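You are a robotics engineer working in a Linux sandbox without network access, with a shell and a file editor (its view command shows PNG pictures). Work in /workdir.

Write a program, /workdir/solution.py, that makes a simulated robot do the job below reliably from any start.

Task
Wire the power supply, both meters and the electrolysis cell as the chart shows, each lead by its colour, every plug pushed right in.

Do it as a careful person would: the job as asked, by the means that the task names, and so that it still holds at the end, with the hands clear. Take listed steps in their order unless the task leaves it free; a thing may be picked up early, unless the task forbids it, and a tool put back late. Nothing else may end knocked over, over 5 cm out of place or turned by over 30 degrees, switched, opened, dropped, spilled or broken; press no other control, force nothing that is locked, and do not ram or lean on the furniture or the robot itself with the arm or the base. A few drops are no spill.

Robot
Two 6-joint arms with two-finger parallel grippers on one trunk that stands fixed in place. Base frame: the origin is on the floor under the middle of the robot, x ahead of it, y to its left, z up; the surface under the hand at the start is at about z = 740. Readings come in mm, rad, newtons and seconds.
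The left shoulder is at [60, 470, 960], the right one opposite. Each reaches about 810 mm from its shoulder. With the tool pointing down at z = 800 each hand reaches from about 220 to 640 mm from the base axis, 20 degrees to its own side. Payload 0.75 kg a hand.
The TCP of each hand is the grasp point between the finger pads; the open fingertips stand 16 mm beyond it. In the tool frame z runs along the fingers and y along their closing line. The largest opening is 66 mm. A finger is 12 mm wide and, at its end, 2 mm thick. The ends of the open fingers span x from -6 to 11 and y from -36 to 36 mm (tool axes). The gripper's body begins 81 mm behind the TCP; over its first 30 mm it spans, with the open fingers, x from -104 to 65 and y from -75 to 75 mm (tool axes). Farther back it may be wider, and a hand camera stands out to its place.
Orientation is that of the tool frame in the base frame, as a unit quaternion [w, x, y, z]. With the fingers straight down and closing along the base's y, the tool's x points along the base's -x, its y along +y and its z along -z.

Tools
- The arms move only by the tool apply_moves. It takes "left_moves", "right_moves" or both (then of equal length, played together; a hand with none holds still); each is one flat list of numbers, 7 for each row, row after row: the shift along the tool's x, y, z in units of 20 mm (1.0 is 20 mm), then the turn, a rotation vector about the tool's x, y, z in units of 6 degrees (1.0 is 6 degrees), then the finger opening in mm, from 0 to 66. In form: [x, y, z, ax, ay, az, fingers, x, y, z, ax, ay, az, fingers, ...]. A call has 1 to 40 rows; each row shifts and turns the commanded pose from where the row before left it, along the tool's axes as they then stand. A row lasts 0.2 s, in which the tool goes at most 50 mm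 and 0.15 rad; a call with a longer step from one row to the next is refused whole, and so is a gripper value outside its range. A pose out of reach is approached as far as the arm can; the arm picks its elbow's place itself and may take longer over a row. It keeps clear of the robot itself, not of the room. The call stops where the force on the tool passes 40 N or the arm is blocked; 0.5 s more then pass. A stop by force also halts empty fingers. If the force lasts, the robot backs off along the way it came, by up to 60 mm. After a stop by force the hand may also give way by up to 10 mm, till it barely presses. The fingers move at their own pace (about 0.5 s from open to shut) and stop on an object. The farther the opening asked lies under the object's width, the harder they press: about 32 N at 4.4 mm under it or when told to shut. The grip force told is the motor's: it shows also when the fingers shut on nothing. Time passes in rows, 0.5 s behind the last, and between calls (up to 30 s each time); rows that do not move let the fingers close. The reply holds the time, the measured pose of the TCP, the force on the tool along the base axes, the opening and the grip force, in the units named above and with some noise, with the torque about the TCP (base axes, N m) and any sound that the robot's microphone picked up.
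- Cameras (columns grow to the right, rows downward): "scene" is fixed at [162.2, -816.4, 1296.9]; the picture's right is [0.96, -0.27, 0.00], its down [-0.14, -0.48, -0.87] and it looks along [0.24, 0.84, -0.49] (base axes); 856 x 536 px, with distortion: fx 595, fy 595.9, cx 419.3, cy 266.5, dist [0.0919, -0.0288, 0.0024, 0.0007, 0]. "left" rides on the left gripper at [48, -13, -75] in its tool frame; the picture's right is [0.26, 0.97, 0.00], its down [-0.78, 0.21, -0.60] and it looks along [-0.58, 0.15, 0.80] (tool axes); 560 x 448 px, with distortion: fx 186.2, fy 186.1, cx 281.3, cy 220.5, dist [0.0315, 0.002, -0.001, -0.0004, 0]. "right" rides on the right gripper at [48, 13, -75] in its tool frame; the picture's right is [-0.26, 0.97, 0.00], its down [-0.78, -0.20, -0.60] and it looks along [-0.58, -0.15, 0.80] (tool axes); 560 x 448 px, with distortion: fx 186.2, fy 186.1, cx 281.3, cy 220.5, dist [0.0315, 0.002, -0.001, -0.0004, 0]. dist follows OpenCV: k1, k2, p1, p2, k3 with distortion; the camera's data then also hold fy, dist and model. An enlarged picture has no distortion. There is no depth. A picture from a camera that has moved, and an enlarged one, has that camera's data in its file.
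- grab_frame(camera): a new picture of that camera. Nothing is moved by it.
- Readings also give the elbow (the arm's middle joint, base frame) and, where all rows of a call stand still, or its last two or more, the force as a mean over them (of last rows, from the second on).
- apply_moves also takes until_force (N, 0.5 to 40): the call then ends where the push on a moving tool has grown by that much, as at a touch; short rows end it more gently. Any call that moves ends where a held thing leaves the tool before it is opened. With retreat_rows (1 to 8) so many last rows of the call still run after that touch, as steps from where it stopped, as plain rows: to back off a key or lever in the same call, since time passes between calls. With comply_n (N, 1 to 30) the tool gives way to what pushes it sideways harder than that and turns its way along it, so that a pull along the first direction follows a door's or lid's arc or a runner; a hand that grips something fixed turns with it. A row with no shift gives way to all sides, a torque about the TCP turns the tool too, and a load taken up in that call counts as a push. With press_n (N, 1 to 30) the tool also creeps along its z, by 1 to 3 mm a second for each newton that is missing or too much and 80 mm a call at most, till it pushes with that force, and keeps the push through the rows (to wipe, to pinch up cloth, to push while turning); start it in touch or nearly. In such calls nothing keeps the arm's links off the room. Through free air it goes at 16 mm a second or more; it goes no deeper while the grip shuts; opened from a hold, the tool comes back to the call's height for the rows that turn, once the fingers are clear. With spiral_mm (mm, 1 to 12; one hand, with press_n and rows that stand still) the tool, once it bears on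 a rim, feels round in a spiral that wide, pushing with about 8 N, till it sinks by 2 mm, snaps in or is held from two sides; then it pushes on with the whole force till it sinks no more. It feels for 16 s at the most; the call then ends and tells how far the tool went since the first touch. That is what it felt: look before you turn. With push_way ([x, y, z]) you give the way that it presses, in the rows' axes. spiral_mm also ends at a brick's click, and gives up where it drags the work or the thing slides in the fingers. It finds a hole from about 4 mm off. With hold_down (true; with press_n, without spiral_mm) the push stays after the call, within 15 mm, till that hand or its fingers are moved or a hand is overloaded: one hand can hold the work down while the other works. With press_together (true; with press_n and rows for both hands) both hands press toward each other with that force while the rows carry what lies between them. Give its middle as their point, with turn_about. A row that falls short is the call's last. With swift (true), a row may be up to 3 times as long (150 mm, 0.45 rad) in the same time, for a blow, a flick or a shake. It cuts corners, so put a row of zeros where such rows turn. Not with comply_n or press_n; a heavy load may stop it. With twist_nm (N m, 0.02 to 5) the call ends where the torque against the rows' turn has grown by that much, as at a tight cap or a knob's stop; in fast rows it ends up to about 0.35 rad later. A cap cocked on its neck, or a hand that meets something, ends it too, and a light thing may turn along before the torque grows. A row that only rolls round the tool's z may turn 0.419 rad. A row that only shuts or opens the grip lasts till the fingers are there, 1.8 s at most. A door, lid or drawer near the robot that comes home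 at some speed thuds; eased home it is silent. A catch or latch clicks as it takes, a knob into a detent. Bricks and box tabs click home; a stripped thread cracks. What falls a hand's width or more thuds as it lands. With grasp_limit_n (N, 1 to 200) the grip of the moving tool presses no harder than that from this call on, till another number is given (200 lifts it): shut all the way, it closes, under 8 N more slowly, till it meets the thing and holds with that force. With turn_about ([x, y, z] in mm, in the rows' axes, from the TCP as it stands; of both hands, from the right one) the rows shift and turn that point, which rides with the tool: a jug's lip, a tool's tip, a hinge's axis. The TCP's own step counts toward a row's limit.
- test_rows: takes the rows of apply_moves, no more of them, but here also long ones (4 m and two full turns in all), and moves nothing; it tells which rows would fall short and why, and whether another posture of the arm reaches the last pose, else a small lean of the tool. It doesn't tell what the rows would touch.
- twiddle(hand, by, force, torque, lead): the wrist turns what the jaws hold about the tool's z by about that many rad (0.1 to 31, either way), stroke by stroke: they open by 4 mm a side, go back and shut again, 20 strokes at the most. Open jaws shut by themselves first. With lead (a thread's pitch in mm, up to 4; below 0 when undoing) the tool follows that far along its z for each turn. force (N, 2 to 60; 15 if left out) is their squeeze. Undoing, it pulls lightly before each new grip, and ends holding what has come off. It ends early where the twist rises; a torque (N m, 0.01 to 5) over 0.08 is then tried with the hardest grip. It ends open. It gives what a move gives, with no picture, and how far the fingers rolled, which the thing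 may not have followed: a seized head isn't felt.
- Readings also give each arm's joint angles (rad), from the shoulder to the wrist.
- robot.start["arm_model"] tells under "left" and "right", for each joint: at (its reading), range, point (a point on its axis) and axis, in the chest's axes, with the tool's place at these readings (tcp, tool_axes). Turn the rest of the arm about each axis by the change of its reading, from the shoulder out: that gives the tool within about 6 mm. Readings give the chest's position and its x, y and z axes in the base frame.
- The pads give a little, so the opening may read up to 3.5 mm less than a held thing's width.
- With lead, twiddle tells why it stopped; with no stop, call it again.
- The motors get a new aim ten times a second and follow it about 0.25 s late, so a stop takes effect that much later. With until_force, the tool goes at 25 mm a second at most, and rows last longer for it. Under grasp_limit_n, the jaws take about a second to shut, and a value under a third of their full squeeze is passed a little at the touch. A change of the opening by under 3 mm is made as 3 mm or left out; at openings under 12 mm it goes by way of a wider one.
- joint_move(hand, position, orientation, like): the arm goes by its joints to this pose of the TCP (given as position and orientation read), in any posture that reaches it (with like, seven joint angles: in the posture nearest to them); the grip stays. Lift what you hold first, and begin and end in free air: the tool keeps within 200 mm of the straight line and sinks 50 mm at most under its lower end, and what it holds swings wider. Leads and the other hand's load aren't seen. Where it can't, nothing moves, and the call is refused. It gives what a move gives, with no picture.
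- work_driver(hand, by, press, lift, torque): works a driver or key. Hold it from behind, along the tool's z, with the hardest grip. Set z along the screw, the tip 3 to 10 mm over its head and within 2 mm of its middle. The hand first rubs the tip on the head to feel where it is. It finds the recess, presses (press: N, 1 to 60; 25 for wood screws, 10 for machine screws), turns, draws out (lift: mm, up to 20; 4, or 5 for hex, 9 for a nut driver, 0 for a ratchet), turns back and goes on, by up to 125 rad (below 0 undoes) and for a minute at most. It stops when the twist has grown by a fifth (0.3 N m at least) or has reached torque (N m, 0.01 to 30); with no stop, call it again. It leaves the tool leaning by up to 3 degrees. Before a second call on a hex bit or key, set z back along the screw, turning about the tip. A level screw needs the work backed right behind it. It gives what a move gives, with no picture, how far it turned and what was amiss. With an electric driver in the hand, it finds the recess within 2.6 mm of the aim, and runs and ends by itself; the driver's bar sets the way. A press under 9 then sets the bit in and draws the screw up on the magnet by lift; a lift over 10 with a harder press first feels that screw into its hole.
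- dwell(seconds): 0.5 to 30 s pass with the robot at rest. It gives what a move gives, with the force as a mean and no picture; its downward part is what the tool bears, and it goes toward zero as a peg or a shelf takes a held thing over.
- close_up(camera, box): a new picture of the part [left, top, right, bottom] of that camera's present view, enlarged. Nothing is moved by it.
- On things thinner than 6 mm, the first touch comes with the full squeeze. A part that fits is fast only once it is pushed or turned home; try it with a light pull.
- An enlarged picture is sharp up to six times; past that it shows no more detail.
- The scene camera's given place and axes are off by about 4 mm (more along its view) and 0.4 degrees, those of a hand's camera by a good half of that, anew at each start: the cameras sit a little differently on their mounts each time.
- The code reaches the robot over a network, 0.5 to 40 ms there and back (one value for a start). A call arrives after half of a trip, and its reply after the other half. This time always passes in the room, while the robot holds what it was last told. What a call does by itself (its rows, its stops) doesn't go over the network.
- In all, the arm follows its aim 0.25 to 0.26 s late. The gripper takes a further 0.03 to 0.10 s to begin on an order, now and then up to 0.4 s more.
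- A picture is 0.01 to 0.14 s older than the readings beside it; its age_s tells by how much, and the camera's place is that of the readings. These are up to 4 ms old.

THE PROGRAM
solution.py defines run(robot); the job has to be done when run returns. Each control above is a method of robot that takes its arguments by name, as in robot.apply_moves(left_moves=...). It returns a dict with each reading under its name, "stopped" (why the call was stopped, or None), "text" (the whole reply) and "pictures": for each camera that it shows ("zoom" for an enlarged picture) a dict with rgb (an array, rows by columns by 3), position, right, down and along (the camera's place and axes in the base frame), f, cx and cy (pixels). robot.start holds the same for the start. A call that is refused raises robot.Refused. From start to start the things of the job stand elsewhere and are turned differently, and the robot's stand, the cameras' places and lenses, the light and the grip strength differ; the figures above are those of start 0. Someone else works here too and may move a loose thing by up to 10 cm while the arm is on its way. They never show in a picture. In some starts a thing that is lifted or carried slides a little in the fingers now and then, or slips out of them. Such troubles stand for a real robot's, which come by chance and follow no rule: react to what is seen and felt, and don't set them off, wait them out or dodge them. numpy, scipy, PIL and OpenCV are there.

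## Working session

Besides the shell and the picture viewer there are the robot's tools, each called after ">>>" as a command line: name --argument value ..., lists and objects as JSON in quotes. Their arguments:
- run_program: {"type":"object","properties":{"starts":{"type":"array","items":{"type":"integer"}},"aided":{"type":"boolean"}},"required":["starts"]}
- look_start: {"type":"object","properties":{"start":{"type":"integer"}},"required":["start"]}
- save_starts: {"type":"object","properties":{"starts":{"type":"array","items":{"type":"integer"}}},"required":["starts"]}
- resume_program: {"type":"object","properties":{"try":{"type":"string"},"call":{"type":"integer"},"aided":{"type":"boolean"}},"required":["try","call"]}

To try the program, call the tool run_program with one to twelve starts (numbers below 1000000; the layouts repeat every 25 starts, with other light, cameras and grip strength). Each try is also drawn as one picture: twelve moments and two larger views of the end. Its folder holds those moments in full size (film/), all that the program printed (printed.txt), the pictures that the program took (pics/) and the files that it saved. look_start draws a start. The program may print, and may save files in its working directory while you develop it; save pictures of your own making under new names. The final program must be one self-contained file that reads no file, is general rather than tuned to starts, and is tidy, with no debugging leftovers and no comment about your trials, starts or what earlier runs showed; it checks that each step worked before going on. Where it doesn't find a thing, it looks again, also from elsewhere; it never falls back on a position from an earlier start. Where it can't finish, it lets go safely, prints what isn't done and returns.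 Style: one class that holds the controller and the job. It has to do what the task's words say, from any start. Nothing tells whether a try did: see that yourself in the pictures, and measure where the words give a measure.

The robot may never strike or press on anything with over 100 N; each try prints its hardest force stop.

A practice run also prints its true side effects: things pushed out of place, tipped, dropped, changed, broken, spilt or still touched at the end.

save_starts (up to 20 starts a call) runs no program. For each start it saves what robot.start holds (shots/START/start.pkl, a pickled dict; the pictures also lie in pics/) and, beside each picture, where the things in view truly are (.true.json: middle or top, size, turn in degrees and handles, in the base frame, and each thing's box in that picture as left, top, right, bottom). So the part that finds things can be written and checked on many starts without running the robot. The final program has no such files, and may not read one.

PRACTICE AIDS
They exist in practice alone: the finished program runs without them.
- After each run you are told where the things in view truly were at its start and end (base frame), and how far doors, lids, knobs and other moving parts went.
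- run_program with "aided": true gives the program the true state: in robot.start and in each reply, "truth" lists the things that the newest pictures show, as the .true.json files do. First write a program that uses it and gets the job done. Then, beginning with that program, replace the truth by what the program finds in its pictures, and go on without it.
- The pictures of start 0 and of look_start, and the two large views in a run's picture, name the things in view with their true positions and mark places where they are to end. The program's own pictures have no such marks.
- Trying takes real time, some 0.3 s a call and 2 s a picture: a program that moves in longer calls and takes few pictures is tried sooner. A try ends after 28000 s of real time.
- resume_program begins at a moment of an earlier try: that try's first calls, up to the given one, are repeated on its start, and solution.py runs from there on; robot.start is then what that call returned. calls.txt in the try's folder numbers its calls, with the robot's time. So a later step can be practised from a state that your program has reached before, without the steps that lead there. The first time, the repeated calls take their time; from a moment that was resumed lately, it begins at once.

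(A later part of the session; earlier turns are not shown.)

View /workdir/v/m.png

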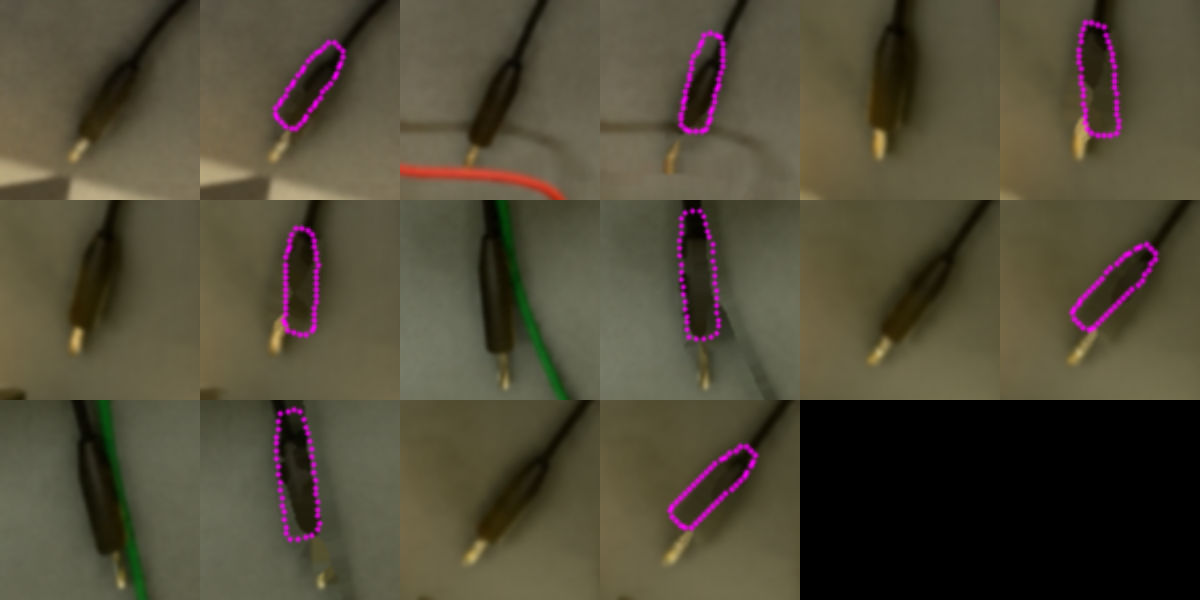

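```bash
cd /workdir; wc -l sol.py; sed -n 1,480p sol.py
```

```text
1371 sol.py
"""Wires the power supply, both meters and the electrolysis cell as the chart shows.

Lengths are in mm, forces in N and angles in rad unless they are named tilt, roll or degrees.
A pose is a pair (position, axes). A plug is a pair (middle, direction of its pin).
"""
from collections import Counter, namedtuple
from functools import lru_cache
from itertools import chain, islice, product
from types import SimpleNamespace as Record

import cv2
import numpy as np
from scipy.ndimage import distance_transform_edt, gaussian_filter1d, maximum_filter

UP = np.array([0.0, 0.0, 1.0])
TABLE = 740.0
WORKSPACE = (250, -570), (620, 580)          # corners of the table's part where plugs can lie

# Devices from left to right. Sockets: (offset to the left of the middle, is red).
# Solids: (from, to behind the face, half width, height).
METER = dict(sockets=((24, True), (-24, False)), solids=((0, 120, 55, 122),))
DEVICES = {
    "supply": Record(sockets=((22, False), (-22, True)), solids=((0, 120, 80, 112),)),
    "ammeter": Record(**METER),
    "cell": Record(sockets=((66, True), (26, True), (-26, False), (-66, False)),
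                   solids=((0, 120, 95, 70), (32, 120, 85, 148))),
    "voltmeter": Record(**METER),
}
# The chart: the two sockets of each lead, the left one first.
CHART = {
    "black": (("supply", 0), ("cell", 2)),
    "green": (("cell", 1), ("voltmeter", 0)),
    "blue": (("cell", 3), ("voltmeter", 1)),
    "yellow": (("ammeter", 1), ("cell", 0)),
    "red": (("supply", 1), ("ammeter", 0)),
}
COLOURS = {socket: colour for colour, sockets in CHART.items() for socket in sockets}
CORD_LENGTHS = {"black": 710, "green": 305, "blue": 305, "yellow": 305, "red": 305}
SOCKET_Z = TABLE + 35
PIVOT = 115.0                                # a pushed device turns about a point so far behind
DISC = 9.5                                   # radius of the coloured disc round a socket

PLUG_RINGS = ((-27, 3.5), (-17, 6), (11, 6))  # the body: (place along the plug, radius)
PLUG_Z = TABLE + 6
TIP, PIN = 27.0, 16.0                        # place of the pin's tip, length of the pin
HANDLE = -8.0                                # where the fingers take a plug
NEARER = 0.025                               # a held plug is that much nearer than it looks
SURE = 0.3                                   # quality of a sighting that leaves no doubt
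# Where the pin is aimed, try by try: to the arm's own side of the hole and above it. A hand that is
# held up slips inward and down.
AIMS = ((0.3, 1.1), (0.3, 2.0), (1.4, 1.1), (-0.7, 1.4), (0.3, 0.1), (1.0, 3.0))

# The fingers lean ahead by tilt, are turned to the plug by turn and lean sideways by roll degrees,
# and they take it forward mm nearer to its pin than usual.
Grasp = namedtuple("Grasp", "tilt turn roll forward", defaults=(0, 0, 0))
TILTS = (15, 20, 25, 30, 38)

PAD = np.array([2.5, 0.0, 12.5])             # the point between the pads that holds it
HAND_BOXES = (((-125, -65), (-27, 27), (-128, -83)), ((-40, 22), (-77, 77), (-100, -80)),
              ((-22, 22), (-77, 77), (-80, -68)), ((38, 66), (-28, 28), (-92, -68)),
              ((-24, 28), (-32, 32), (-60, -48)), ((-3, 9), (-14, 14), (0, 16)),
              ((-35, 35), (-35, 35), (-210, -128)))
HAND_POINTS = np.array([point for box in HAND_BOXES
                        for point in product(*(np.linspace(*side, 3) for side in box))])
JOINTS = [0, 1, 3, 4, 5, 6]
STIFFNESS = np.array([70, 200, 280, 50, 200, 20]) * 1e3   # N mm per rad
SLACK = np.array([3, 12, 5, 3, 4, 2]) * 1e-3              # how far friction makes a joint trail
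SAG = np.array([0, 6, 0, 0, 0, 0]) * 1e-3
# What a hand's readings may be off by: three shifts and six joint angles.
HAND_DOUBT = np.r_[4, 4, 4, np.radians([2, 1, 1, 3, 2, 2.5])]
HAND_DRIFT = np.r_[1.5, 1.5, 1.5, np.radians([0.3] * 6)]  # ... and its change over 200 mm
SHUT, AJAR, NARROW, OPEN, WIDE = 0.0, 4.0, 18.0, 24.0, 66.0


class Trouble(Exception):
    """A step did not work."""


def unit(vector):
    return vector / np.linalg.norm(vector, axis=-1, keepdims=True)


def rotation(vector):
    return cv2.Rodrigues(np.asarray(vector, float))[0]


def turn_of(matrix):
    return cv2.Rodrigues(matrix)[0].ravel()


def level(heading):
    return np.array([np.cos(heading), np.sin(heading), 0.0])


def heading_of(direction):
    return np.arctan2(direction[1], direction[0])


def axes_along(direction):
    """Rows: the direction, its left and its top."""
    left = unit(np.cross(UP, direction))
    return np.array([direction, left, np.cross(direction, left)])


def hand_axes(tilt, heading=0.0):
    """The fingers point down and lean toward the heading by tilt degrees."""
    return rotation(UP * heading) @ rotation([0, np.pi - np.radians(tilt), 0])


def poses_between(start, end, step, angle):
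    turn = turn_of(start[1].T @ end[1])
    count = int(max(np.linalg.norm(end[0] - start[0]) / step, np.linalg.norm(turn) / angle)) + 1
    return [(start[0] + (end[0] - start[0]) * part, start[1] @ rotation(turn * part))
            for part in np.arange(1, count + 1) / count]


def forward(arm, joints):
    """The tool's position, axes and Jacobian at these joint readings."""
    turn, shift, axes, points = np.eye(3), np.zeros(3), [], []
    for axis, point, angle in zip(arm.axes, arm.points, joints - arm.home):
        axes.append(turn @ axis)
        points.append(turn @ point + shift)
        joint = rotation(axis * angle)
        shift, turn = shift + turn @ (point - joint @ point), turn @ joint
    tcp, axes = turn @ arm.tool[0] + shift, np.array(axes)
    return tcp, turn @ arm.tool[1], np.vstack([np.cross(axes, tcp - np.array(points)).T, axes.T])


def corrected(position, axes, jacobian, error):
    """Where a tool truly is that reads so."""
    return position + error[:3], rotation(jacobian[3:] @ error[3:]) @ axes


def inverse(arm, pose, joints, error=np.zeros(9)):
    """The joint readings near the given ones that bring the tool to the pose, or None."""
    for _ in range(40):
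        state = forward(arm, joints)
        position, axes = corrected(*state, error)
        miss = np.r_[pose[0] - position, turn_of(pose[1] @ axes.T)]
        if np.linalg.norm(miss[:3]) + 200 * np.linalg.norm(miss[3:]) < 0.02:
            return joints
        step = np.linalg.lstsq(state[2], miss, rcond=None)[0]
        joints = joints + step / max(1.0, np.abs(step).max() / 0.3)
    return None


def project(view, points):
    local = (points - view.position) @ view.axes
    return view.focus * local[..., :2] / np.maximum(local[..., 2:], 1e-3) + view.centre


def sample(image, pixels):
    pixels = np.clip(pixels, -9, 9999).astype(np.float32)
    return cv2.remap(image, pixels[..., 0], pixels[..., 1], cv2.INTER_LINEAR,
                     borderMode=cv2.BORDER_CONSTANT, borderValue=(np.nan,) * 3)


def likeness(image, colour):
    """How much each pixel has of a lead's colour."""
    red, green, blue = np.moveaxis(image, -1, 0)
    return {"red": lambda: red - np.maximum(green, blue),
            "green": lambda: green - np.maximum(red, blue),
            "blue": lambda: blue - np.maximum(red, green),
            "yellow": lambda: np.minimum(red, green) - blue - np.abs(red - green),
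            "black": lambda: -image.max(-1)}[colour]()


def slopes(profiles):
    return np.nan_to_num(gaussian_filter1d(profiles, 1.5, order=1, axis=1, mode="nearest"))


def peaks(responses, places):
    """Where each row of responses is greatest, between the samples, and how great it is."""
    rows = np.arange(len(responses))
    best = np.clip(responses.argmax(1), 1, len(places) - 2)
    before, top, after = (responses[rows, best + step] for step in (-1, 0, 1))
    between = 0.5 * (before - after) / np.minimum(before - 2 * top + after, -1e-9)
    return places[best] + np.clip(between, -1, 1) * (places[1] - places[0]), top


def fit_disc(view, centre, side, radius, share):
    """Fits a circle to the rim of a socket's disc, of which that share has to show."""
    angles = np.arange(72) * np.pi / 36
    spokes = np.outer(np.cos(angles), side) + np.outer(np.sin(angles), UP)
    terms = np.c_[np.ones(72), np.cos(angles), np.sin(angles), np.cos(2 * angles), np.sin(2 * angles)]
    restraint, given = np.diag(np.array([30, 0, 0, 20, 20]) * (1 - share) ** 3 + 0.05), radius
    green = np.ascontiguousarray(view.rgb[..., 1])
    for reach in (0.25, 0.2, 0.18):
        radii = radius * (1 + np.linspace(-reach, reach, 31))
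        rim, rise = peaks(slopes(sample(green, project(
            view, centre + spokes[:, None] * radii[:, None]))), radii)
        seen = np.clip(rise / (0.3 * np.percentile(rise, 85) + 1e-6), 0, 1) ** 2
        misses = rim - radius
        for scale in (1.0, 0.5, 0.3, 0.15, 0.15):
            weights = seen / (1 + (misses / scale) ** 2)
            change = np.linalg.solve(terms.T * weights @ terms + restraint,
                                     terms.T * weights @ (rim - radius) + restraint[0] * (given - radius))
            misses = rim - radius - terms @ change
        centre, radius = centre + change[1] * side + change[2] * UP, radius + change[0]
    on_rim = (np.abs(misses) < 0.3) & (seen > 0.5)
    if on_rim.mean() < share:
        return None
    inside = project(view, centre + spokes[on_rim, None] * 0.8 * radius)
    red, green, _ = np.nanmedian(sample(view.log, inside)[:, 0], 0)
    return Record(place=view.position + (centre - view.position) * DISC / radius, centre=centre,
                  redness=red - green, share=on_rim.mean(), view=view)


def suits(disc, red):
    """Whether a disc can be a red socket's, or a black one's."""
    return disc.redness > 0.4 if red else disc.redness < 0.55


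def find_discs(view, origin, side, span, radii, share):
    """The sockets' discs on an upright plane, within span (sideways, upward) of its origin."""
    step = 0.8
    across, upward = (np.arange(-half - 15, half + 15, step) for half in span)
    points = origin + across[None, :, None] * side + upward[:, None, None] * UP
    plane = sample(np.ascontiguousarray(view.log[..., 1]), project(view, points))

    def shifted(offset):
        move = np.float32([[1, 0, -offset[0] / step], [0, 1, -offset[1] / step]])
        return cv2.warpAffine(plane, move, plane.shape[::-1], borderValue=np.nan)

    spokes = [level(angle)[:2] for angle in np.arange(16) * np.pi / 8]
    scores = []
    for radius in radii:
        rises = [shifted(1.15 * radius * spoke) - shifted(0.82 * radius * spoke) for spoke in spokes]
        rises = np.sort(np.tanh(np.nan_to_num(rises)), 0)[::-1]
        scores.append(rises[int(share * 10):int(share * 16) + 2].mean(0))
    score = np.max(scores, 0)
    score[np.abs(upward) > span[1]] = score[:, np.abs(across) > span[0]] = 0
    found = []
    tops = zip(*np.nonzero((score > 0.2) & (score == maximum_filter(score, 9))))
    for top in sorted(tops, key=lambda top: -score[top])[:16]:
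        radius = radii[np.argmax([layer[top] for layer in scores])]
        disc = fit_disc(view, points[top], side, radius, share)
        if disc and all(np.linalg.norm(disc.centre - other.centre) > DISC for other in found):
            found.append(disc)
    return found


def name_discs(discs, cell):
    """Tells the devices by their sockets' colours, and the meters by their side of the cell."""
    groups, named = [], {}
    for disc in sorted(discs, key=lambda disc: -disc.centre[1]):
        if groups and np.linalg.norm(disc.place - groups[-1][-1].place) < 68:
            groups[-1].append(disc)
        else:
            groups.append([disc])
    for name, group in product(("cell", "supply", "ammeter", "voltmeter"), groups):
        offsets, reds = zip(*DEVICES[name].sockets)
        width = np.linalg.norm(group[0].place - group[-1].place) / (offsets[0] - offsets[-1])
        y = np.mean([disc.place[1] for disc in group])
        stands = {"ammeter": 120 < y - cell < 280, "voltmeter": 120 < cell - y < 280,
                  "supply": not y - cell < 200, "cell": True}[name]
        if stands and len(group) == len(reds) and all(map(suits, group, reds)) and 0.7 < width < 1.3:
            named.update({(name, index): disc for index, disc in enumerate(group)})
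            cell = y if name == "cell" else cell
    return named


def plug_surface():
    angles = np.arange(32) * np.pi / 16
    return np.vstack([np.c_[np.full(32, place), radius * np.cos(angles), radius * np.sin(angles)]
                      for place, radius in PLUG_RINGS])


PLUG_SURFACE = plug_surface()


def outline(view, plug, count, visible=None):
    """Points on a plug's outline (in its own axes), and the outward normals in the picture."""
    pixels = project(view, plug[0] + PLUG_SURFACE @ axes_along(plug[1]))
    hull = cv2.convexHull(pixels.astype(np.float32), returnPoints=False)[:, 0]
    hull = np.r_[hull, hull[0]]
    sides = np.diff(pixels[hull], axis=0)
    run = np.r_[0, np.cumsum(np.linalg.norm(sides, axis=1))]
    marks = (np.arange(count) + 0.5) * run[-1] / count
    points = np.array([np.interp(marks, run, column) for column in PLUG_SURFACE[hull].T]).T
    normals = unit(sides[np.searchsorted(run, marks) - 1])[:, ::-1] * [1, -1]
    keep = visible(points) if visible else slice(None)
    return points[keep], normals[keep]


def varied(plug, change):
    """The plug shifted along its own three axes and turned to the left and upward."""
    axes = axes_along(plug[1])
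    return plug[0] + change[:3] @ axes, unit(np.r_[1, change[3:]] @ axes)


def plug_pixels(view, plug, points):
    return project(view, plug[0] + points @ axes_along(plug[1]))


def best_start(view, colour, plug, along, across, degrees, visible=None):
    """The pose near the given one at which a plug's outline parts its colour best from the rest."""
    points, normals = outline(view, plug, 40, visible)
    margin = normals * 1.3 * view.focus[0] / np.linalg.norm(plug[0] - view.position)
    image, trials = likeness(view.log, colour), []
    shifts = np.array(list(product(along, across, [0]))) @ axes_along(plug[1])
    for turn in np.radians(degrees):
        direction = varied(plug, np.array([0, 0, 0, np.tan(turn), 0]))[1]
        pixels = project(view, plug[0] + shifts[:, None] + points @ axes_along(direction))
        steps = np.nan_to_num(sample(image, pixels - margin) - sample(image, pixels + margin))
        scores = np.tanh(steps / 0.6).mean(1)
        trials.append((scores.max(), (plug[0] + shifts[scores.argmax()], direction)))
    return max(trials, key=lambda trial: trial[0])


def fit_plug(view, colour, expected, doubt, start=None, visible=None):
    """Fits a plug's outline. Gives the plug and the share of the outline that lies on edges."""
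    axes, plug = axes_along(expected[1]), start or expected
    change = np.r_[axes @ (plug[0] - expected[0]), axes[1:] @ plug[1] / (axes[0] @ plug[1])]
    scale = view.focus[0] / ((plug[0] - view.position) @ view.axes[:, 2])
    for reach, image in ((3.0, view.log), (2.0, view.log), (1.5, view.rgb), (2.0, view.rgb)):
        points, normals = outline(view, plug, 80, visible)
        pixels = plug_pixels(view, plug, points)
        offsets = np.linspace(-reach, reach, 25)
        profiles = sample(image, pixels[:, None] + normals[:, None] * offsets[:, None] * scale)
        edges, rise = peaks(-slopes(likeness(profiles, colour)), offsets)
        seen = np.clip(rise / (0.3 * np.percentile(rise, 75) + 1e-6), 0, 1) ** 2
        slope = np.array([((plug_pixels(view, varied(expected, change + step), points) - pixels)
                           * normals).sum(1) for step in np.eye(5) * 1e-3]).T / (1e-3 * scale)
        step = np.zeros(5)
        for spread in (1.5, 0.8, 0.4, 0.25, 0.25):
            weights = seen / (1 + ((edges - slope @ step) / spread) ** 2) / 0.4 ** 2
            step = np.linalg.solve(slope.T * weights @ slope + np.diag(doubt ** -2.0),
                                   slope.T * weights @ edges - change / doubt ** 2)
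        change = change + step
        plug = varied(expected, change)
    misses, tolerance = edges - slope @ step, 0.25 + 0.6 / scale
    shadow = (colour == "black") & (misses > 0) & (misses < 2)
    return plug, np.mean(np.maximum(np.abs(misses) < tolerance, 0.5 * shadow) * (seen > 0.3))


def cord_contrast(view, colour, plug):
    """How plainly a cord of the colour leaves the plug's tail."""
    axes, image, best = axes_along(plug[1]), likeness(view.log, colour), 0.0
    run = np.arange(4.0, 30.0, 2.0)
    for bend in np.linspace(-0.7, 0.7, 15):
        points = np.c_[-TIP - run, bend * run * (0.5 + run / 60), -0.1 * run]
        middle, *sides = (sample(image, project(view, plug[0] + (points + [0, aside, 0]) @ axes)[None])
                          for aside in (0, -4.5, 4.5))
        best = max(best, np.tanh(np.nan_to_num(middle - np.maximum(*sides)) / 0.4).mean())
    return best


def colour_of(view, plug):
    """The colour of a plug that lies on the table, judged against the table beside it."""
    body, table = (np.nanmedian(sample(view.log, plug_pixels(view, plug, np.array(
        [list(product(np.arange(-14.0, 9, 2), asides, [0]))])))[0], 0) for asides in ((-3, 0, 3), (-18, -14, 14, 18)))
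    hue = max(("red", "yellow", "green", "blue"), key=lambda colour: likeness(body - table, colour))
    if likeness(body - table, "black") > 0.45 and likeness(body - table, hue) < 0.6:
        return "black"
    return hue if likeness(body - table, hue) > 0.35 else None


def band_means(plane, step, heading, half_length, middles):
    """A picture's means over narrow bands of one heading that pass so far beside each pixel."""
    y, x = np.mgrid[-12:13, -12:13] * step
    along, across = (x * way[0] + y * way[1] for way in axes_along(level(heading))[:2])
    bands = [(np.abs(along) < half_length) & (np.abs(across - middle) < 1.07 * step) for middle in middles]
    return [cv2.filter2D(plane, -1, np.float32(band / band.sum())) for band in bands]


def overlain(view, colour, plug):
    """How plainly another lead's cord runs along a plug, where the fingers would enclose it."""
    step = 1.0
    along, aside = np.meshgrid(np.arange(-40, 35, step), np.arange(-24, 24, step))
    pixels = project(view, plug[0] + np.dstack([along, aside, 0 * along + 8]) @ axes_along(plug[1]))
    between, best = (np.abs(along + 5) < 17) & (np.abs(aside) < 8), 0.0
    for other, heading in product(set(CHART) - {colour}, np.linspace(-0.8, 0.8, 9)):
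        plane = np.nan_to_num(sample(likeness(view.log, other), pixels))
        middle, *sides = band_means(plane, step, heading, 9, (0, -5, 5))
        best = max(best, (middle - np.maximum(*sides))[between].max())
    return best


def uncrossed(view, colour):
    """The view with the other coloured leads painted over by what is next to them."""
    tint = view.log - np.median(view.log[::8, ::8], (0, 1))
    foreign = np.any([likeness(tint, other) > 0.4 for other in set(CHART) - {colour, "black"}], 0)
    foreign = cv2.dilate(foreign.astype(np.uint8), np.ones((5, 5)))
    nearest = tuple(distance_transform_edt(foreign, return_distances=False, return_indices=True))
    return Record(**{**vars(view), "rgb": view.rgb[nearest], "log": view.log[nearest]})


def find_plugs(view, colour, low, high, hidden, least_contrast, likely=level(0)):
    """The plugs of a colour on the table between two corners, as (quality, plug), best first."""
    step, view = 1.5, uncrossed(view, colour)
    grid = np.meshgrid(np.arange(low[0], high[0], step), np.arange(low[1], high[1], step))
    points = np.stack([*grid, np.full(grid[0].shape, PLUG_Z)], -1)
    plane = sample(np.where(hidden, np.float32(np.nan), likeness(view.log, colour)),
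                   project(view, points))
    shown = np.isfinite(plane)
    if shown.mean() < 0.02:
        return []
    plane[~shown] = np.median(plane[shown])
    headings, scores = np.arange(15) * np.pi / 15, []
    for heading in headings:
        means = band_means(plane, step, heading, 13, (3, -3, 11, -11))
        scores.append(np.minimum(*means[:2]) - (means[2] + means[3]) / 2)
    score, found = np.max(scores, 0) * shown, []
    tops = zip(*np.nonzero((score > 0.15) & (score == maximum_filter(score, 9))))
    for top in sorted(tops, key=lambda top: -score[top])[:6]:
        way = level(headings[np.argmax([layer[top] for layer in scores])])
        for sign in (1, -1):
            contrast, start = best_start(view, colour, (points[top], way * sign), np.arange(-12, 16, 1.5),
                                         np.arange(-3, 3.1, 1), np.arange(-15, 16, 5))
            if contrast > least_contrast:
                plug, share = fit_plug(view, colour, start, np.array([5, 5, 0.3, 0.3, 0.01]))
                if share > 0.3 and colour_of(view, plug) == colour:
                    corded = 0.3 + 0.7 * cord_contrast(view, colour, plug)
                    found.append((share * contrast * corded * (0.75 + 0.25 * plug[1] @ likely), plug))
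    return distinct(found)


def coincide(plug, other):
    return np.linalg.norm(axes_along(other[1]) @ (plug[0] - other[0]) / [30, 10, 20]) < 1


def distinct(sightings):
    """The best of each group of sightings that show the same plug, best first."""
    kept = []
    for quality, plug in sorted(sightings, key=lambda sighting: -sighting[0]):
        if not any(coincide(plug, other) for _, other in kept):
            kept.append((quality, plug))
    return kept


def pooled(sightings):
    """The plugs seen from several places; sightings that agree back each other."""
    return distinct([(0.5 * quality + 0.5 * sum(backing for backing, other in sightings
                                                if coincide(plug, other) and plug[1] @ other[1] > 0.9), plug)
                     for quality, plug in sightings])


def lead_between(plugs, length):
    """Points 4 mm apart on a lead as it is likely to lie between its two plugs."""
    t = np.linspace(0, 1, 41)[:, None]
    bulge = 3 * (length / 300) ** 2                      # a long cord lies in a squarer loop
    weights = np.hstack([(1 - t) ** 3, bulge * t * (1 - t) ** 2, bulge * t ** 2 * (1 - t), t ** 3])
    for reach in np.arange(10, length, 8):
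        corners = [plugs[end][0] - (TIP + back) * plugs[end][1]
                   for end, back in ((0, 0), (0, reach), (1, reach), (1, 0))]
        cord = weights @ corners / weights.sum(1, keepdims=True)
        if np.linalg.norm(np.diff(cord, axis=0), axis=1).sum() > length:
            break
    line = np.vstack([plugs[0][0] + TIP * plugs[0][1], cord, plugs[1][0] + TIP * plugs[1][1]])
    run = np.r_[0, np.cumsum(np.linalg.norm(np.diff(line, axis=0), axis=1))]
    return np.array([np.interp(np.arange(0, run[-1], 4), run, column) for column in line.T]).T


def cover(plug, points):
    """About how many mm of the lead through these points run over a plug that lies on the table."""
    along, aside, _ = ((points - plug[0]) @ axes_along(plug[1]).T).T
    return 4 * np.sum(np.exp(-(aside / 16) ** 2 - ((along + 5) / 30) ** 4))


class Wiring:
    """Controls the two arms and does the job."""

    def __init__(self, robot):
        self.robot, self.reading = robot, robot.start
        # The filter's state: (x, y, heading) of each device's face, then each hand's error.
        self.slots = {name: slice(3 * index, 3 * index + 3) for index, name in enumerate(DEVICES)}
        self.state = np.zeros(30)
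        self.doubt = np.diag(np.r_[np.zeros(12), HAND_DOUBT, HAND_DOUBT] ** 2)
        self.located = set()
        self.arms = [self.make_arm("left", 1, slice(12, 21)), self.make_arm("right", -1, slice(21, 30))]
        self.loose = {colour: [] for colour in CHART}
        self.ghosts = {colour: [] for colour in CHART}   # where a closer look showed no plug
        self.fresh = set()                   # the leads seen since anything was last handled
        self.setbacks = Counter()            # failed tries in a row at each socket's plug
        self.relays = Counter()              # how often each socket's plug has been laid aside
        self.plugged = set()                 # the sockets that have their plugs
        self.home = set()                    # the sockets whose plugs are right in
        self.snapped = False
```

```bash
cd /workdir; sed -n 480,930p sol.py
```

```text
    # ---------------------------------------------------------------- arms

    def make_arm(self, name, side, slot):
        start = self.robot.start
        model, camera = start["arm_model"][name], start["pictures"][name]
        chest, turn = np.array(start["chest position"]), np.array(start["chest axes"])
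        home = np.array(model["at"])[JOINTS]
        position, axes = self.read_pose(name)
        arm = Record(
            name=name, side=side, slot=slot, home=home, joints=home, grip=WIDE, travelled=0.0,
            limits=np.array(model["range"])[JOINTS], axes=unit(np.array(model["axis"])[JOINTS] @ turn),
            points=chest + np.array(model["point"])[JOINTS] @ turn, tool=(position, axes),
            command=(position, axes), slack=SLACK.copy(), bias=np.zeros(3), way=np.zeros(6),
            held=None, taken=None, parked=False, pad=PAD, holds=[])
        arm.camera = self.mounted(arm, camera)
        return arm

    def read_pose(self, name):
        real, *vector = unit(np.array(self.reading[name + "_orientation"]))
        size = np.linalg.norm(vector)
        return (np.array(self.reading[name + "_position"], float),
                rotation(np.array(vector) / size * 2 * np.arctan2(size, real)))

    def pose(self, arm):
        return corrected(*forward(arm, arm.joints), self.state[arm.slot])

    def joints_for(self, arm, pose, seed=None):
        return inverse(arm, pose, arm.home if seed is None else seed, self.state[arm.slot])

    def strain(self, arm, *poses):
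        """How awkward the poses are for the arm; infinite where it can't take one of them."""
        worst = 0.0
        for pose in poses:
            joints = self.joints_for(arm, pose)
            if joints is None or self.collides(pose):
                return np.inf
            room = np.minimum(joints - arm.limits[:, 0], arm.limits[:, 1] - joints).min()
            if room < 0.06 or joints[2] < 0.33 or joints[4] < 0.14 or abs(joints[3]) > 1.8:
                return np.inf
            worst = max(worst, 3 * (0.4 - joints[4]), 2 * (0.7 - joints[2]), 4 * (0.2 - room))
        return worst

    def collides(self, pose, margin=4.0):
        points = pose[0] + HAND_POINTS @ pose[1].T
        for name in self.located:
            origin, axes = self.face(name)
            behind, left, height = ((points - origin) @ axes.T).T
            for front, back, half, top in DEVICES[name].solids:
                if np.any((behind > front - margin) & (behind < back + margin)
                          & (np.abs(left) < half + margin) & (height < top + margin)):
                    return True
        return False

    def play(self, arm, commands, **options):
        """Sends the arm through the commanded poses. Tells whether it ran to the end."""
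        rows, last = [], arm.command
        for command in commands:
            for pose in poses_between(last, command, 48, 0.14):
                rows.append((pose, [*(last[1].T @ (pose[0] - last[0]) / 20),
                                    *(np.degrees(turn_of(last[1].T @ pose[1])) / 6), arm.grip]))
                last = pose
        arm.parked = False
        for first in range(0, len(rows), 40):
            batch = rows[first:first + 40]
            before = self.read_pose(arm.name)
            numbers = [float(number) for _, row in batch for number in row]
            self.reading = self.robot.apply_moves(**{arm.name + "_moves": numbers}, **options)
            self.snapped |= "snap" in self.reading["text"]
            now = self.read_pose(arm.name)
            read = np.array(self.reading[arm.name + "_joint angles"])[JOINTS]
            joints = inverse(arm, now, read)
            arm.joints = read if joints is None else joints
            arm.travelled += (np.linalg.norm(now[0] - before[0])
                              + 200 * np.linalg.norm(turn_of(now[1] @ before[1].T)))
            if self.reading["stopped"] or "out of reach" in self.reading["text"]:
                arm.command = now
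                return False
            arm.command = batch[-1][0]
        return True

    @staticmethod
    def aim(arm, joints, way):
        """The command that holds joints there which have been turning that way."""
        position, axes, _ = forward(arm, joints + way * arm.slack - SAG)
        return position + arm.bias, axes

    def move(self, arm, *goals, step=35.0, free=True, **options):
        """Takes the hand to the goals in straight lines, leading each joint by its friction."""
        joints, start, commands = arm.joints, self.pose(arm), []
        for goal in goals:
            for pose in poses_between(start, goal, step, 0.11):
                before, joints = joints, self.joints_for(arm, pose, joints)
                if joints is None:
                    raise Trouble(f"the {arm.name} arm can't get there")
                arm.way = np.sign(joints - before) * (np.abs(joints - before) > 5e-4)
                if not commands:
                    commands.append(self.aim(arm, before, arm.way))
                commands.append(self.aim(arm, joints, arm.way))
            start = goal
        if not self.play(arm, commands + commands[-1:] * 3, **options):
            raise Trouble(f"the {arm.name} arm was stopped")
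        if free:
            arm.bias += 0.4 * np.clip(start[0] - self.pose(arm)[0], -8, 8)
            arm.slack[:3] += 0.12 * np.clip(arm.way * (joints - arm.joints), -0.01, 0.01)[:3]
            arm.slack = np.clip(arm.slack, 0.4 * SLACK, 2.5 * SLACK)

    def nudge(self, arm, shift):
        """Shifts the command a little, and across the slack of any joint that has to turn back."""
        jacobian = forward(arm, arm.joints)[2]
        turns = np.linalg.lstsq(jacobian, np.r_[shift, 0, 0, 0], rcond=None)[0]
        way = np.where(np.abs(turns) > 1e-3, np.sign(turns), arm.way)
        across = jacobian[:3, :3] @ (0.7 * (way - arm.way) * arm.slack)[:3]
        arm.way = way
        if not self.play(arm, [(arm.command[0] + shift + across, arm.command[1])]):
            raise Trouble(f"the {arm.name} arm was stopped")

    def slide(self, arm, point, target, direction, step, give):
        """Leads a point of the hand in small steps along a line to the target.

        Gives 0 when it is there, or by how much it has been held up once that exceeds give.
        """
        def way_left():
            position, axes = self.pose(arm)
            return target - position - axes @ point

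        behind = 0.0
        while behind < give:
            left = way_left() @ direction
            if left < 1:
                return 0.0
            aside = 0.7 * (way_left() - left * direction)
            ahead = min(step, left + 0.5)
            self.nudge(arm, ahead * direction + aside / max(1, np.linalg.norm(aside) / (0.6 * ahead)))
            behind = max(0.0, behind + 0.85 * ahead - (left - way_left() @ direction))
        return behind

    def travel(self, arm, goal, near=30.0):
        """Takes the hand to a pose by a way above the leads and in front of the devices."""
        for other in self.arms:
            if other is not arm and not other.parked:
                self.park(other)
        self.move(arm, *self.detour(self.pose(arm), goal, near), goal)

    def detour(self, start, goal, near=30.0):
        low, high = sorted((start[0][1], goal[0][1]))
        faces = [self.face(name)[0] for name in self.located]
        front = min([x for x, y, _ in faces if low - 140 < y < high + 140], default=np.inf) - 75
        ways = [[(np.array([min(x, front), y, max(z, TABLE + height)]), axes)
                 for (x, y, z), axes in (start, goal)] for height in (85, 140, 190)]
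        if np.linalg.norm((goal[0] - start[0])[:2]) < near:
            ways.insert(0, [start])
        for way in ways:
            if not any(self.collides(pose, 0) for leg in zip(way, way[1:] + [goal])
                       for pose in poses_between(*leg, 20, 0.15)):
                return [pose for pose in way if pose is not start]
        raise Trouble("a device is in the hand's way")

    def park(self, arm):
        goal = np.array([300, 380 * arm.side, TABLE + 240]), hand_axes(10)
        self.move(arm, *self.detour(self.pose(arm), goal), goal, step=45)
        arm.parked = True

    def set_grip(self, arm, opening, **options):
        arm.grip = opening
        self.play(arm, [arm.command] * 3, **options)

    def width(self, arm):
        return self.reading[arm.name + "_gripper_width"]

    # ---------------------------------------------------------------- seeing

    def mounted(self, arm, picture):
        """A picture's camera in the tool's axes."""
        position, axes = self.read_pose(arm.name)
        frame = np.array([picture[key] for key in ("right", "down", "along")]).T
        return Record(position=axes.T @ (picture["position"] - position),
                      axes=rotation(turn_of(axes.T @ frame)),
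                      focus=np.array([picture["f"], picture.get("fy", picture["f"])]),
                      centre=np.array([picture["cx"], picture["cy"]]), size=picture["rgb"].shape[1::-1])

    @staticmethod
    def placed(camera, pose):
        view = Record(**vars(camera))
        view.position, view.axes = pose[0] + pose[1] @ camera.position, pose[1] @ camera.axes
        view.mount = camera
        return view

    def photo(self, arm, box):
        picture = self.robot.close_up(camera=arm.name, box=[int(edge) for edge in box])["pictures"]["zoom"]
        camera = self.mounted(arm, picture)
        camera.rgb = cv2.GaussianBlur(picture["rgb"].astype(np.float32), (0, 0), 0.9)
        camera.log = np.log(camera.rgb + 10)
        return self.placed(camera, self.pose(arm))

    def look_at(self, arm, points, margin):
        """An enlarged picture that shows the points and a margin round them."""
        view = self.placed(arm.camera, self.pose(arm))
        corners = np.array(points)[:, None] + margin * np.vstack([np.eye(3), -np.eye(3)])
        pixels, size = project(view, corners.reshape(-1, 3)), np.array(view.size)
        half = size / 2 * np.clip((np.ptp(pixels, axis=0) / size).max(), 1 / 6, 0.8)
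        middle = np.clip((pixels.min(0) + pixels.max(0)) / 2, half, size - half)
        return self.photo(arm, np.r_[middle - half, middle + half])

    # ---------------------------------------------------------------- devices

    def face(self, name, state=None):
        """The foot of a device's face, and its axes: inward, left, up."""
        x, y, heading = (self.state if state is None else state)[self.slots[name]]
        return np.array([x, y, TABLE]), axes_along(level(heading))

    def socket(self, socket, state=None):
        origin, axes = self.face(socket[0], state)
        offset = DEVICES[socket[0]].sockets[socket[1]][0]
        return origin + offset * axes[1] + (SOCKET_Z - TABLE) * UP, axes[0]

    def plug_at(self, socket, depth):
        """A plug on a socket's axis with its pin that deep in."""
        mouth, inward = self.socket(socket)
        return mouth + (depth - TIP) * inward, inward

    def loosen(self, name, *spread):
        slot = self.slots[name]
        self.doubt[slot, slot] += np.diag(np.square(spread))

    def absorb(self, arm, discs):
        """Updates the devices' places and the hand's error by the discs seen from this pose."""
        fading = np.ones(30)
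        fading[arm.slot] = np.exp(-(arm.travelled + 15) / 400 * (HAND_DRIFT / HAND_DOUBT) ** 2)
        arm.travelled = 0.0
        self.doubt *= np.outer(fading, fading)
        self.doubt[arm.slot, arm.slot] += np.diag((1 - fading[arm.slot] ** 2) * HAND_DOUBT ** 2)
        reading, sights = forward(arm, arm.joints), []
        for socket, disc in discs.items():
            sight = (disc.place - disc.view.position) @ disc.view.axes
            distance, ray = np.linalg.norm(sight), unit(sight)
            spread = np.array([0.012 / disc.share, 0.0012, 0.0012]) * distance
            across = unit(np.cross(ray, [0, 1, 0]))
            sights.append((socket, disc.view.mount, sight,
                           np.array([ray, across, np.cross(ray, across)]) / spread[:, None]))

        def misses(state):
            position, axes = corrected(*reading, state[arm.slot])
            return np.concatenate([
                weight @ (((self.socket(socket, state)[0] - position) @ axes - mount.position)
                          @ mount.axes - sight) for socket, mount, sight, weight in sights])

        state = self.state
        for round_ in range(5):
            miss = misses(state)
            slope = np.array([misses(state + step) - miss for step in np.eye(30) * 1e-5]).T / 1e-5
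            noise = np.diag(1 + (miss / 3) ** 2 * (round_ > 1))
            gain = self.doubt @ slope.T @ np.linalg.inv(slope @ self.doubt @ slope.T + noise)
            state = self.state + gain @ (slope @ (state - self.state) - miss)
        self.state = state
        self.doubt -= gain @ slope @ self.doubt
        self.doubt = (self.doubt + self.doubt.T) / 2

    def survey_from(self, arm, y, heading, depth):
        self.travel(arm, (np.array([depth - 205, y, TABLE + 185]), hand_axes(38, heading)))
        width, height = arm.camera.size
        discs = []
        for left in (0, width / 4, width / 2):
            view = self.photo(arm, [left, 0, left + width / 2, height / 2 + 20])
            origin = np.array([depth, y, SOCKET_Z])
            for disc in find_discs(view, origin, np.array([0, 1.0, 0]), (380, 60),
                                   (7.5, 8.4, 9.5, 10.7, 12), 0.55 if self.plugged else 0.7):
                if all(np.linalg.norm(disc.centre - other.centre) > DISC for other in discs):
                    discs.append(disc)
        named = name_discs(discs, self.face("cell")[0][1] if "cell" in self.located else np.nan)
        for name in {name for name, _ in named}:
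            middle = np.mean([disc.place for socket, disc in named.items() if socket[0] == name], 0)
            slot = self.slots[name]
            if name not in self.located or np.linalg.norm(middle[:2] - self.state[slot][:2]) > 25:
                self.state[slot] = middle[0], middle[1], 0
                self.doubt[slot] = self.doubt[:, slot] = 0
                self.loosen(name, 100, 100, 0.15)
                self.located.add(name)
        if named:
            self.absorb(arm, named)
        return {name for name, _ in named}

    def front(self):
        """How far ahead the row of devices stands."""
        return np.median([self.face(name)[0][0] for name in self.located] or [520])

    def survey(self):
        """Finds the devices, and with them what each hand's readings are off by."""
        for arm in self.arms:
            for y, heading in ((10, -0.1), (120, -0.25), (230, 0.25)):
                self.survey_from(arm, y * arm.side, heading * arm.side, self.front())
        for name, y in (("cell", -70), ("supply", 300), ("ammeter", 110), ("voltmeter", -270)):
            if name not in self.located:
                self.locate(name, y)

    def locate(self, name, near):
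        """Looks for a device from one place after another."""
        for back, aside in product((0, 50, -40), (0, 80, -80, 160, -160)):
            y = np.clip(near + aside, -420, 420)
            arm = self.arms[int(y < 0)]
            if name in self.survey_from(arm, y, -0.2 * arm.side, self.front() - back):
                return
        raise Trouble(f"the {name} isn't to be seen")

    def sight_sockets(self, arm, sockets, reach, share, least=1):
        """Looks at sockets of one device where they are expected. Tells whether it saw enough."""
        view = self.look_at(arm, [self.socket(socket)[0] for socket in sockets], reach + 14)
        side, seen = self.face(sockets[0][0])[1][1], {}
        radii = (8.8, DISC, 10.2) if reach > 10 else (DISC,)
        for socket in sockets:
            mouth = self.socket(socket)[0]
            discs = [disc for disc in find_discs(view, mouth, side, (reach, reach), radii, share)
                     if suits(disc, DEVICES[socket[0]].sockets[socket[1]][1])
                     and np.linalg.norm(disc.place - disc.centre) < reach + 6]
            if discs:
                seen[socket] = max(discs, key=lambda disc: disc.share)
        if len(seen) >= least:
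            self.absorb(arm, seen)
        return len(seen) >= least

    def sight_device(self, arm, socket):
        """Looks from above at a socket and its neighbours, to learn just how their device stands."""
        name, index = socket
        sockets = [(name, other) for other in range(len(DEVICES[name].sockets)) if abs(other - index) < 2]
        for attempt in range(3):
            mouth, inward = self.socket(socket)
            middle = (mouth + self.socket((name, index ^ 1))[0]) / 2
            poses = []
            for tilt, turn in product((30, 22), (0, -0.35, -0.7)):
                axes = hand_axes(tilt, heading_of(inward) + turn * arm.side)
                poses.append((middle - axes @ ([48, 0, -75] + 205 * unit(np.array([-0.3, 0, 1]))), axes))
            self.travel(arm, min(poses, key=lambda pose: min(self.strain(arm, pose), 9) // 0.5))
            if self.sight_sockets(arm, sockets, 16, 0.35, least=2):
                return
            self.loosen(name, 30, 30, 0.15)
            self.locate(name, mouth[1] + 40 * attempt * arm.side)
        raise Trouble(f"the sockets of the {name} aren't to be seen")

    # ---------------------------------------------------------------- loose plugs

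    def hidden(self, view):
        """The pixels that show the fingers, a device or a plug that is in."""
        mask = np.zeros(view.size[::-1], np.uint8)
        solids = []
        for name in self.located:
            origin, axes = self.face(name)
            solids += [origin + np.array(list(product((front - 2, back), (-half - 3, half + 3), (0, top)))) @ axes
                       for front, back, half, top in DEVICES[name].solids]
        for socket in self.plugged:
            middle, inward = self.plug_at(socket, PIN)
            solids.append(middle + PLUG_SURFACE * [1, 1.3, 1.3] @ axes_along(inward))
        for solid in solids:
            if ((solid - view.position) @ view.axes[:, 2]).min() > 10:
                cv2.fillConvexPoly(mask, cv2.convexHull(project(view, solid).astype(np.int32)), 1)
        rows, columns = np.indices(mask.shape)
        rays = np.dstack([(np.dstack([columns, rows]) - view.centre) / view.focus,
                          np.ones(mask.shape)]) @ view.mount.axes.T
        return (mask > 0) | (rays[..., 0] < -0.45 * rays[..., 2])

    def overview(self, x, y, colour):
        """Looks down on the table round a place. Gives the sightings of plugs of that colour."""
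        arm = self.arms[int(y < 0)]
        self.travel(arm, (np.array([x - 80, y, TABLE + 230]), hand_axes(15)))
        view = self.look_at(arm, [[x + dx, y + dy, PLUG_Z] for dx, dy in product((-110, 110), (-150, 150))], 10)
        low, high = np.clip([[x - 130, y - 170], [x + 130, y + 170]], *WORKSPACE)
        return [(quality * 0.3 ** sum(np.linalg.norm(plug[0] - ghost) < 20 for ghost in self.ghosts[colour]), plug)
                for quality, plug in find_plugs(view, colour, low, high, self.hidden(view), 0.38)]

    def unwired(self, colour):
        return [socket for socket in CHART[colour] if socket not in self.plugged]

    def search(self, colour):
        """Looks for as many loose plugs of a colour as there are open sockets for them."""
        mouths = [self.socket(socket)[0] for socket in self.unwired(colour)]
        likely = [plug[0][1] for plug in self.loose[colour]] or [mouth[1] for mouth in mouths]
        if np.ptp(likely) < 180:
            likely = [np.mean(likely)]
        others = sorted(range(-400, 501, 150), key=lambda y: min(abs(y - near) for near in likely))
        sightings, self.loose[colour] = [], []
        for back, y in [*product([105], likely + others), *product([170], others)]:
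            sightings += self.overview(self.front() - back, y, colour)
            best = pooled(sightings)[:len(mouths)]
            if sum(quality > SURE for quality, _ in best) == len(mouths):
                break
        if not best:
            raise Trouble(f"no loose {colour} plug is to be seen")
        self.loose[colour] = [plug for quality, plug in best if quality > min(SURE, 0.3 * best[0][0])]
        self.fresh.add(colour)

    def replace(self, colour, plug, plugs):
        self.loose[colour] = [other for other in self.loose[colour] if other is not plug] + plugs

    def sight_loose(self, arm, colour, plug, grasp):
        """Looks closely at a plug from above its grasp. Gives it, and whether a cord lies along it."""
        arm.grip = OPEN
        for _ in range(4):
            self.travel(arm, self.grasp_pose(plug, grasp, arm.pad, back=12, above=38))
            corners = np.array(list(product((-52, 32), (-35, 35), [0])))
            view = self.look_at(arm, plug[0] + corners @ axes_along(plug[1]), 3)
            found = find_plugs(view, colour, plug[0] - 50, plug[0] + 50, self.hidden(view), 0.45, plug[1])
            if not found:
                self.fresh.discard(colour)
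                self.ghosts[colour].append(plug[0])
                raise Trouble(f"the {colour} plug isn't where it was")
            before, plug = plug, min((other for _, other in found),
                                     key=lambda other: np.linalg.norm(other[0] - plug[0]))
            self.replace(colour, before, [plug])
            if not np.isfinite(self.strain(arm, self.grasp_pose(plug, grasp))):
                raise Trouble(f"the {colour} plug can't be taken as planned")
            if np.linalg.norm(plug[0] - before[0]) < 12 and plug[1] @ before[1] > 0.98:
                break
        return plug, overlain(view, colour, plug) > 1.05

    # ---------------------------------------------------------------- planning

    @staticmethod
    def grasp_pose(plug, grasp, pad=PAD, back=0.0, above=0.0):
        heading = heading_of(plug[1]) + np.radians(grasp.turn)
        axes = rotation(level(heading) * np.radians(grasp.roll)) @ hand_axes(grasp.tilt, heading)
        handle = plug[0] + (HANDLE + grasp.forward) * plug[1]
        return handle - back * level(heading) + above * UP - axes @ pad, axes

    @staticmethod
    def carrying(held, plug, roll=0.0):
        """The hand's pose that brings a plug, held so in the tool's axes, to the given place."""
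        left = unit(np.array([0, 1, 0]) - held[1][1] * held[1])
        in_hand = np.array([held[1], left, np.cross(held[1], left)])
        axes = rotation(-plug[1] * np.radians(roll)) @ axes_along(plug[1]).T @ in_hand
        return plug[0] - axes @ held[0], axes

    @staticmethod
    def held_at(tilt):
        direction = hand_axes(tilt)[0]
        return PAD - HANDLE * direction, direction

    def plan_roll(self, arm, tilt, socket):
        """The cost and the roll about the plug with which the arm reaches a socket best."""
        held, options = self.held_at(tilt), []
        for roll in np.array([0, 10, 20, 30, 40]) * arm.side:
            poses = [self.carrying(held, self.plug_at(socket, depth), roll) for depth in (-40, PIN)]
            beyond = self.joints_for(arm, self.carrying(held, self.plug_at(socket, PIN + 18), roll))
            if beyond is not None and beyond[2] > 0.3 and beyond[1] < arm.limits[1, 1] - 0.04:
                options.append((self.strain(arm, *poses) + abs(roll) / 40, roll))
                if options[-1][0] <= (abs(roll) + 10) / 40:
                    break
        return min(options, default=(np.inf, 0))

    def grasp_strain(self, arm, plug, grasp):
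        """How awkward it is to take a plug so, to look at it before and to draw it back after."""
        drawn = plug[0] - 28 * plug[1], plug[1]
        return self.strain(arm, self.grasp_pose(plug, grasp), self.grasp_pose(plug, grasp, PAD, 12, 38),
```

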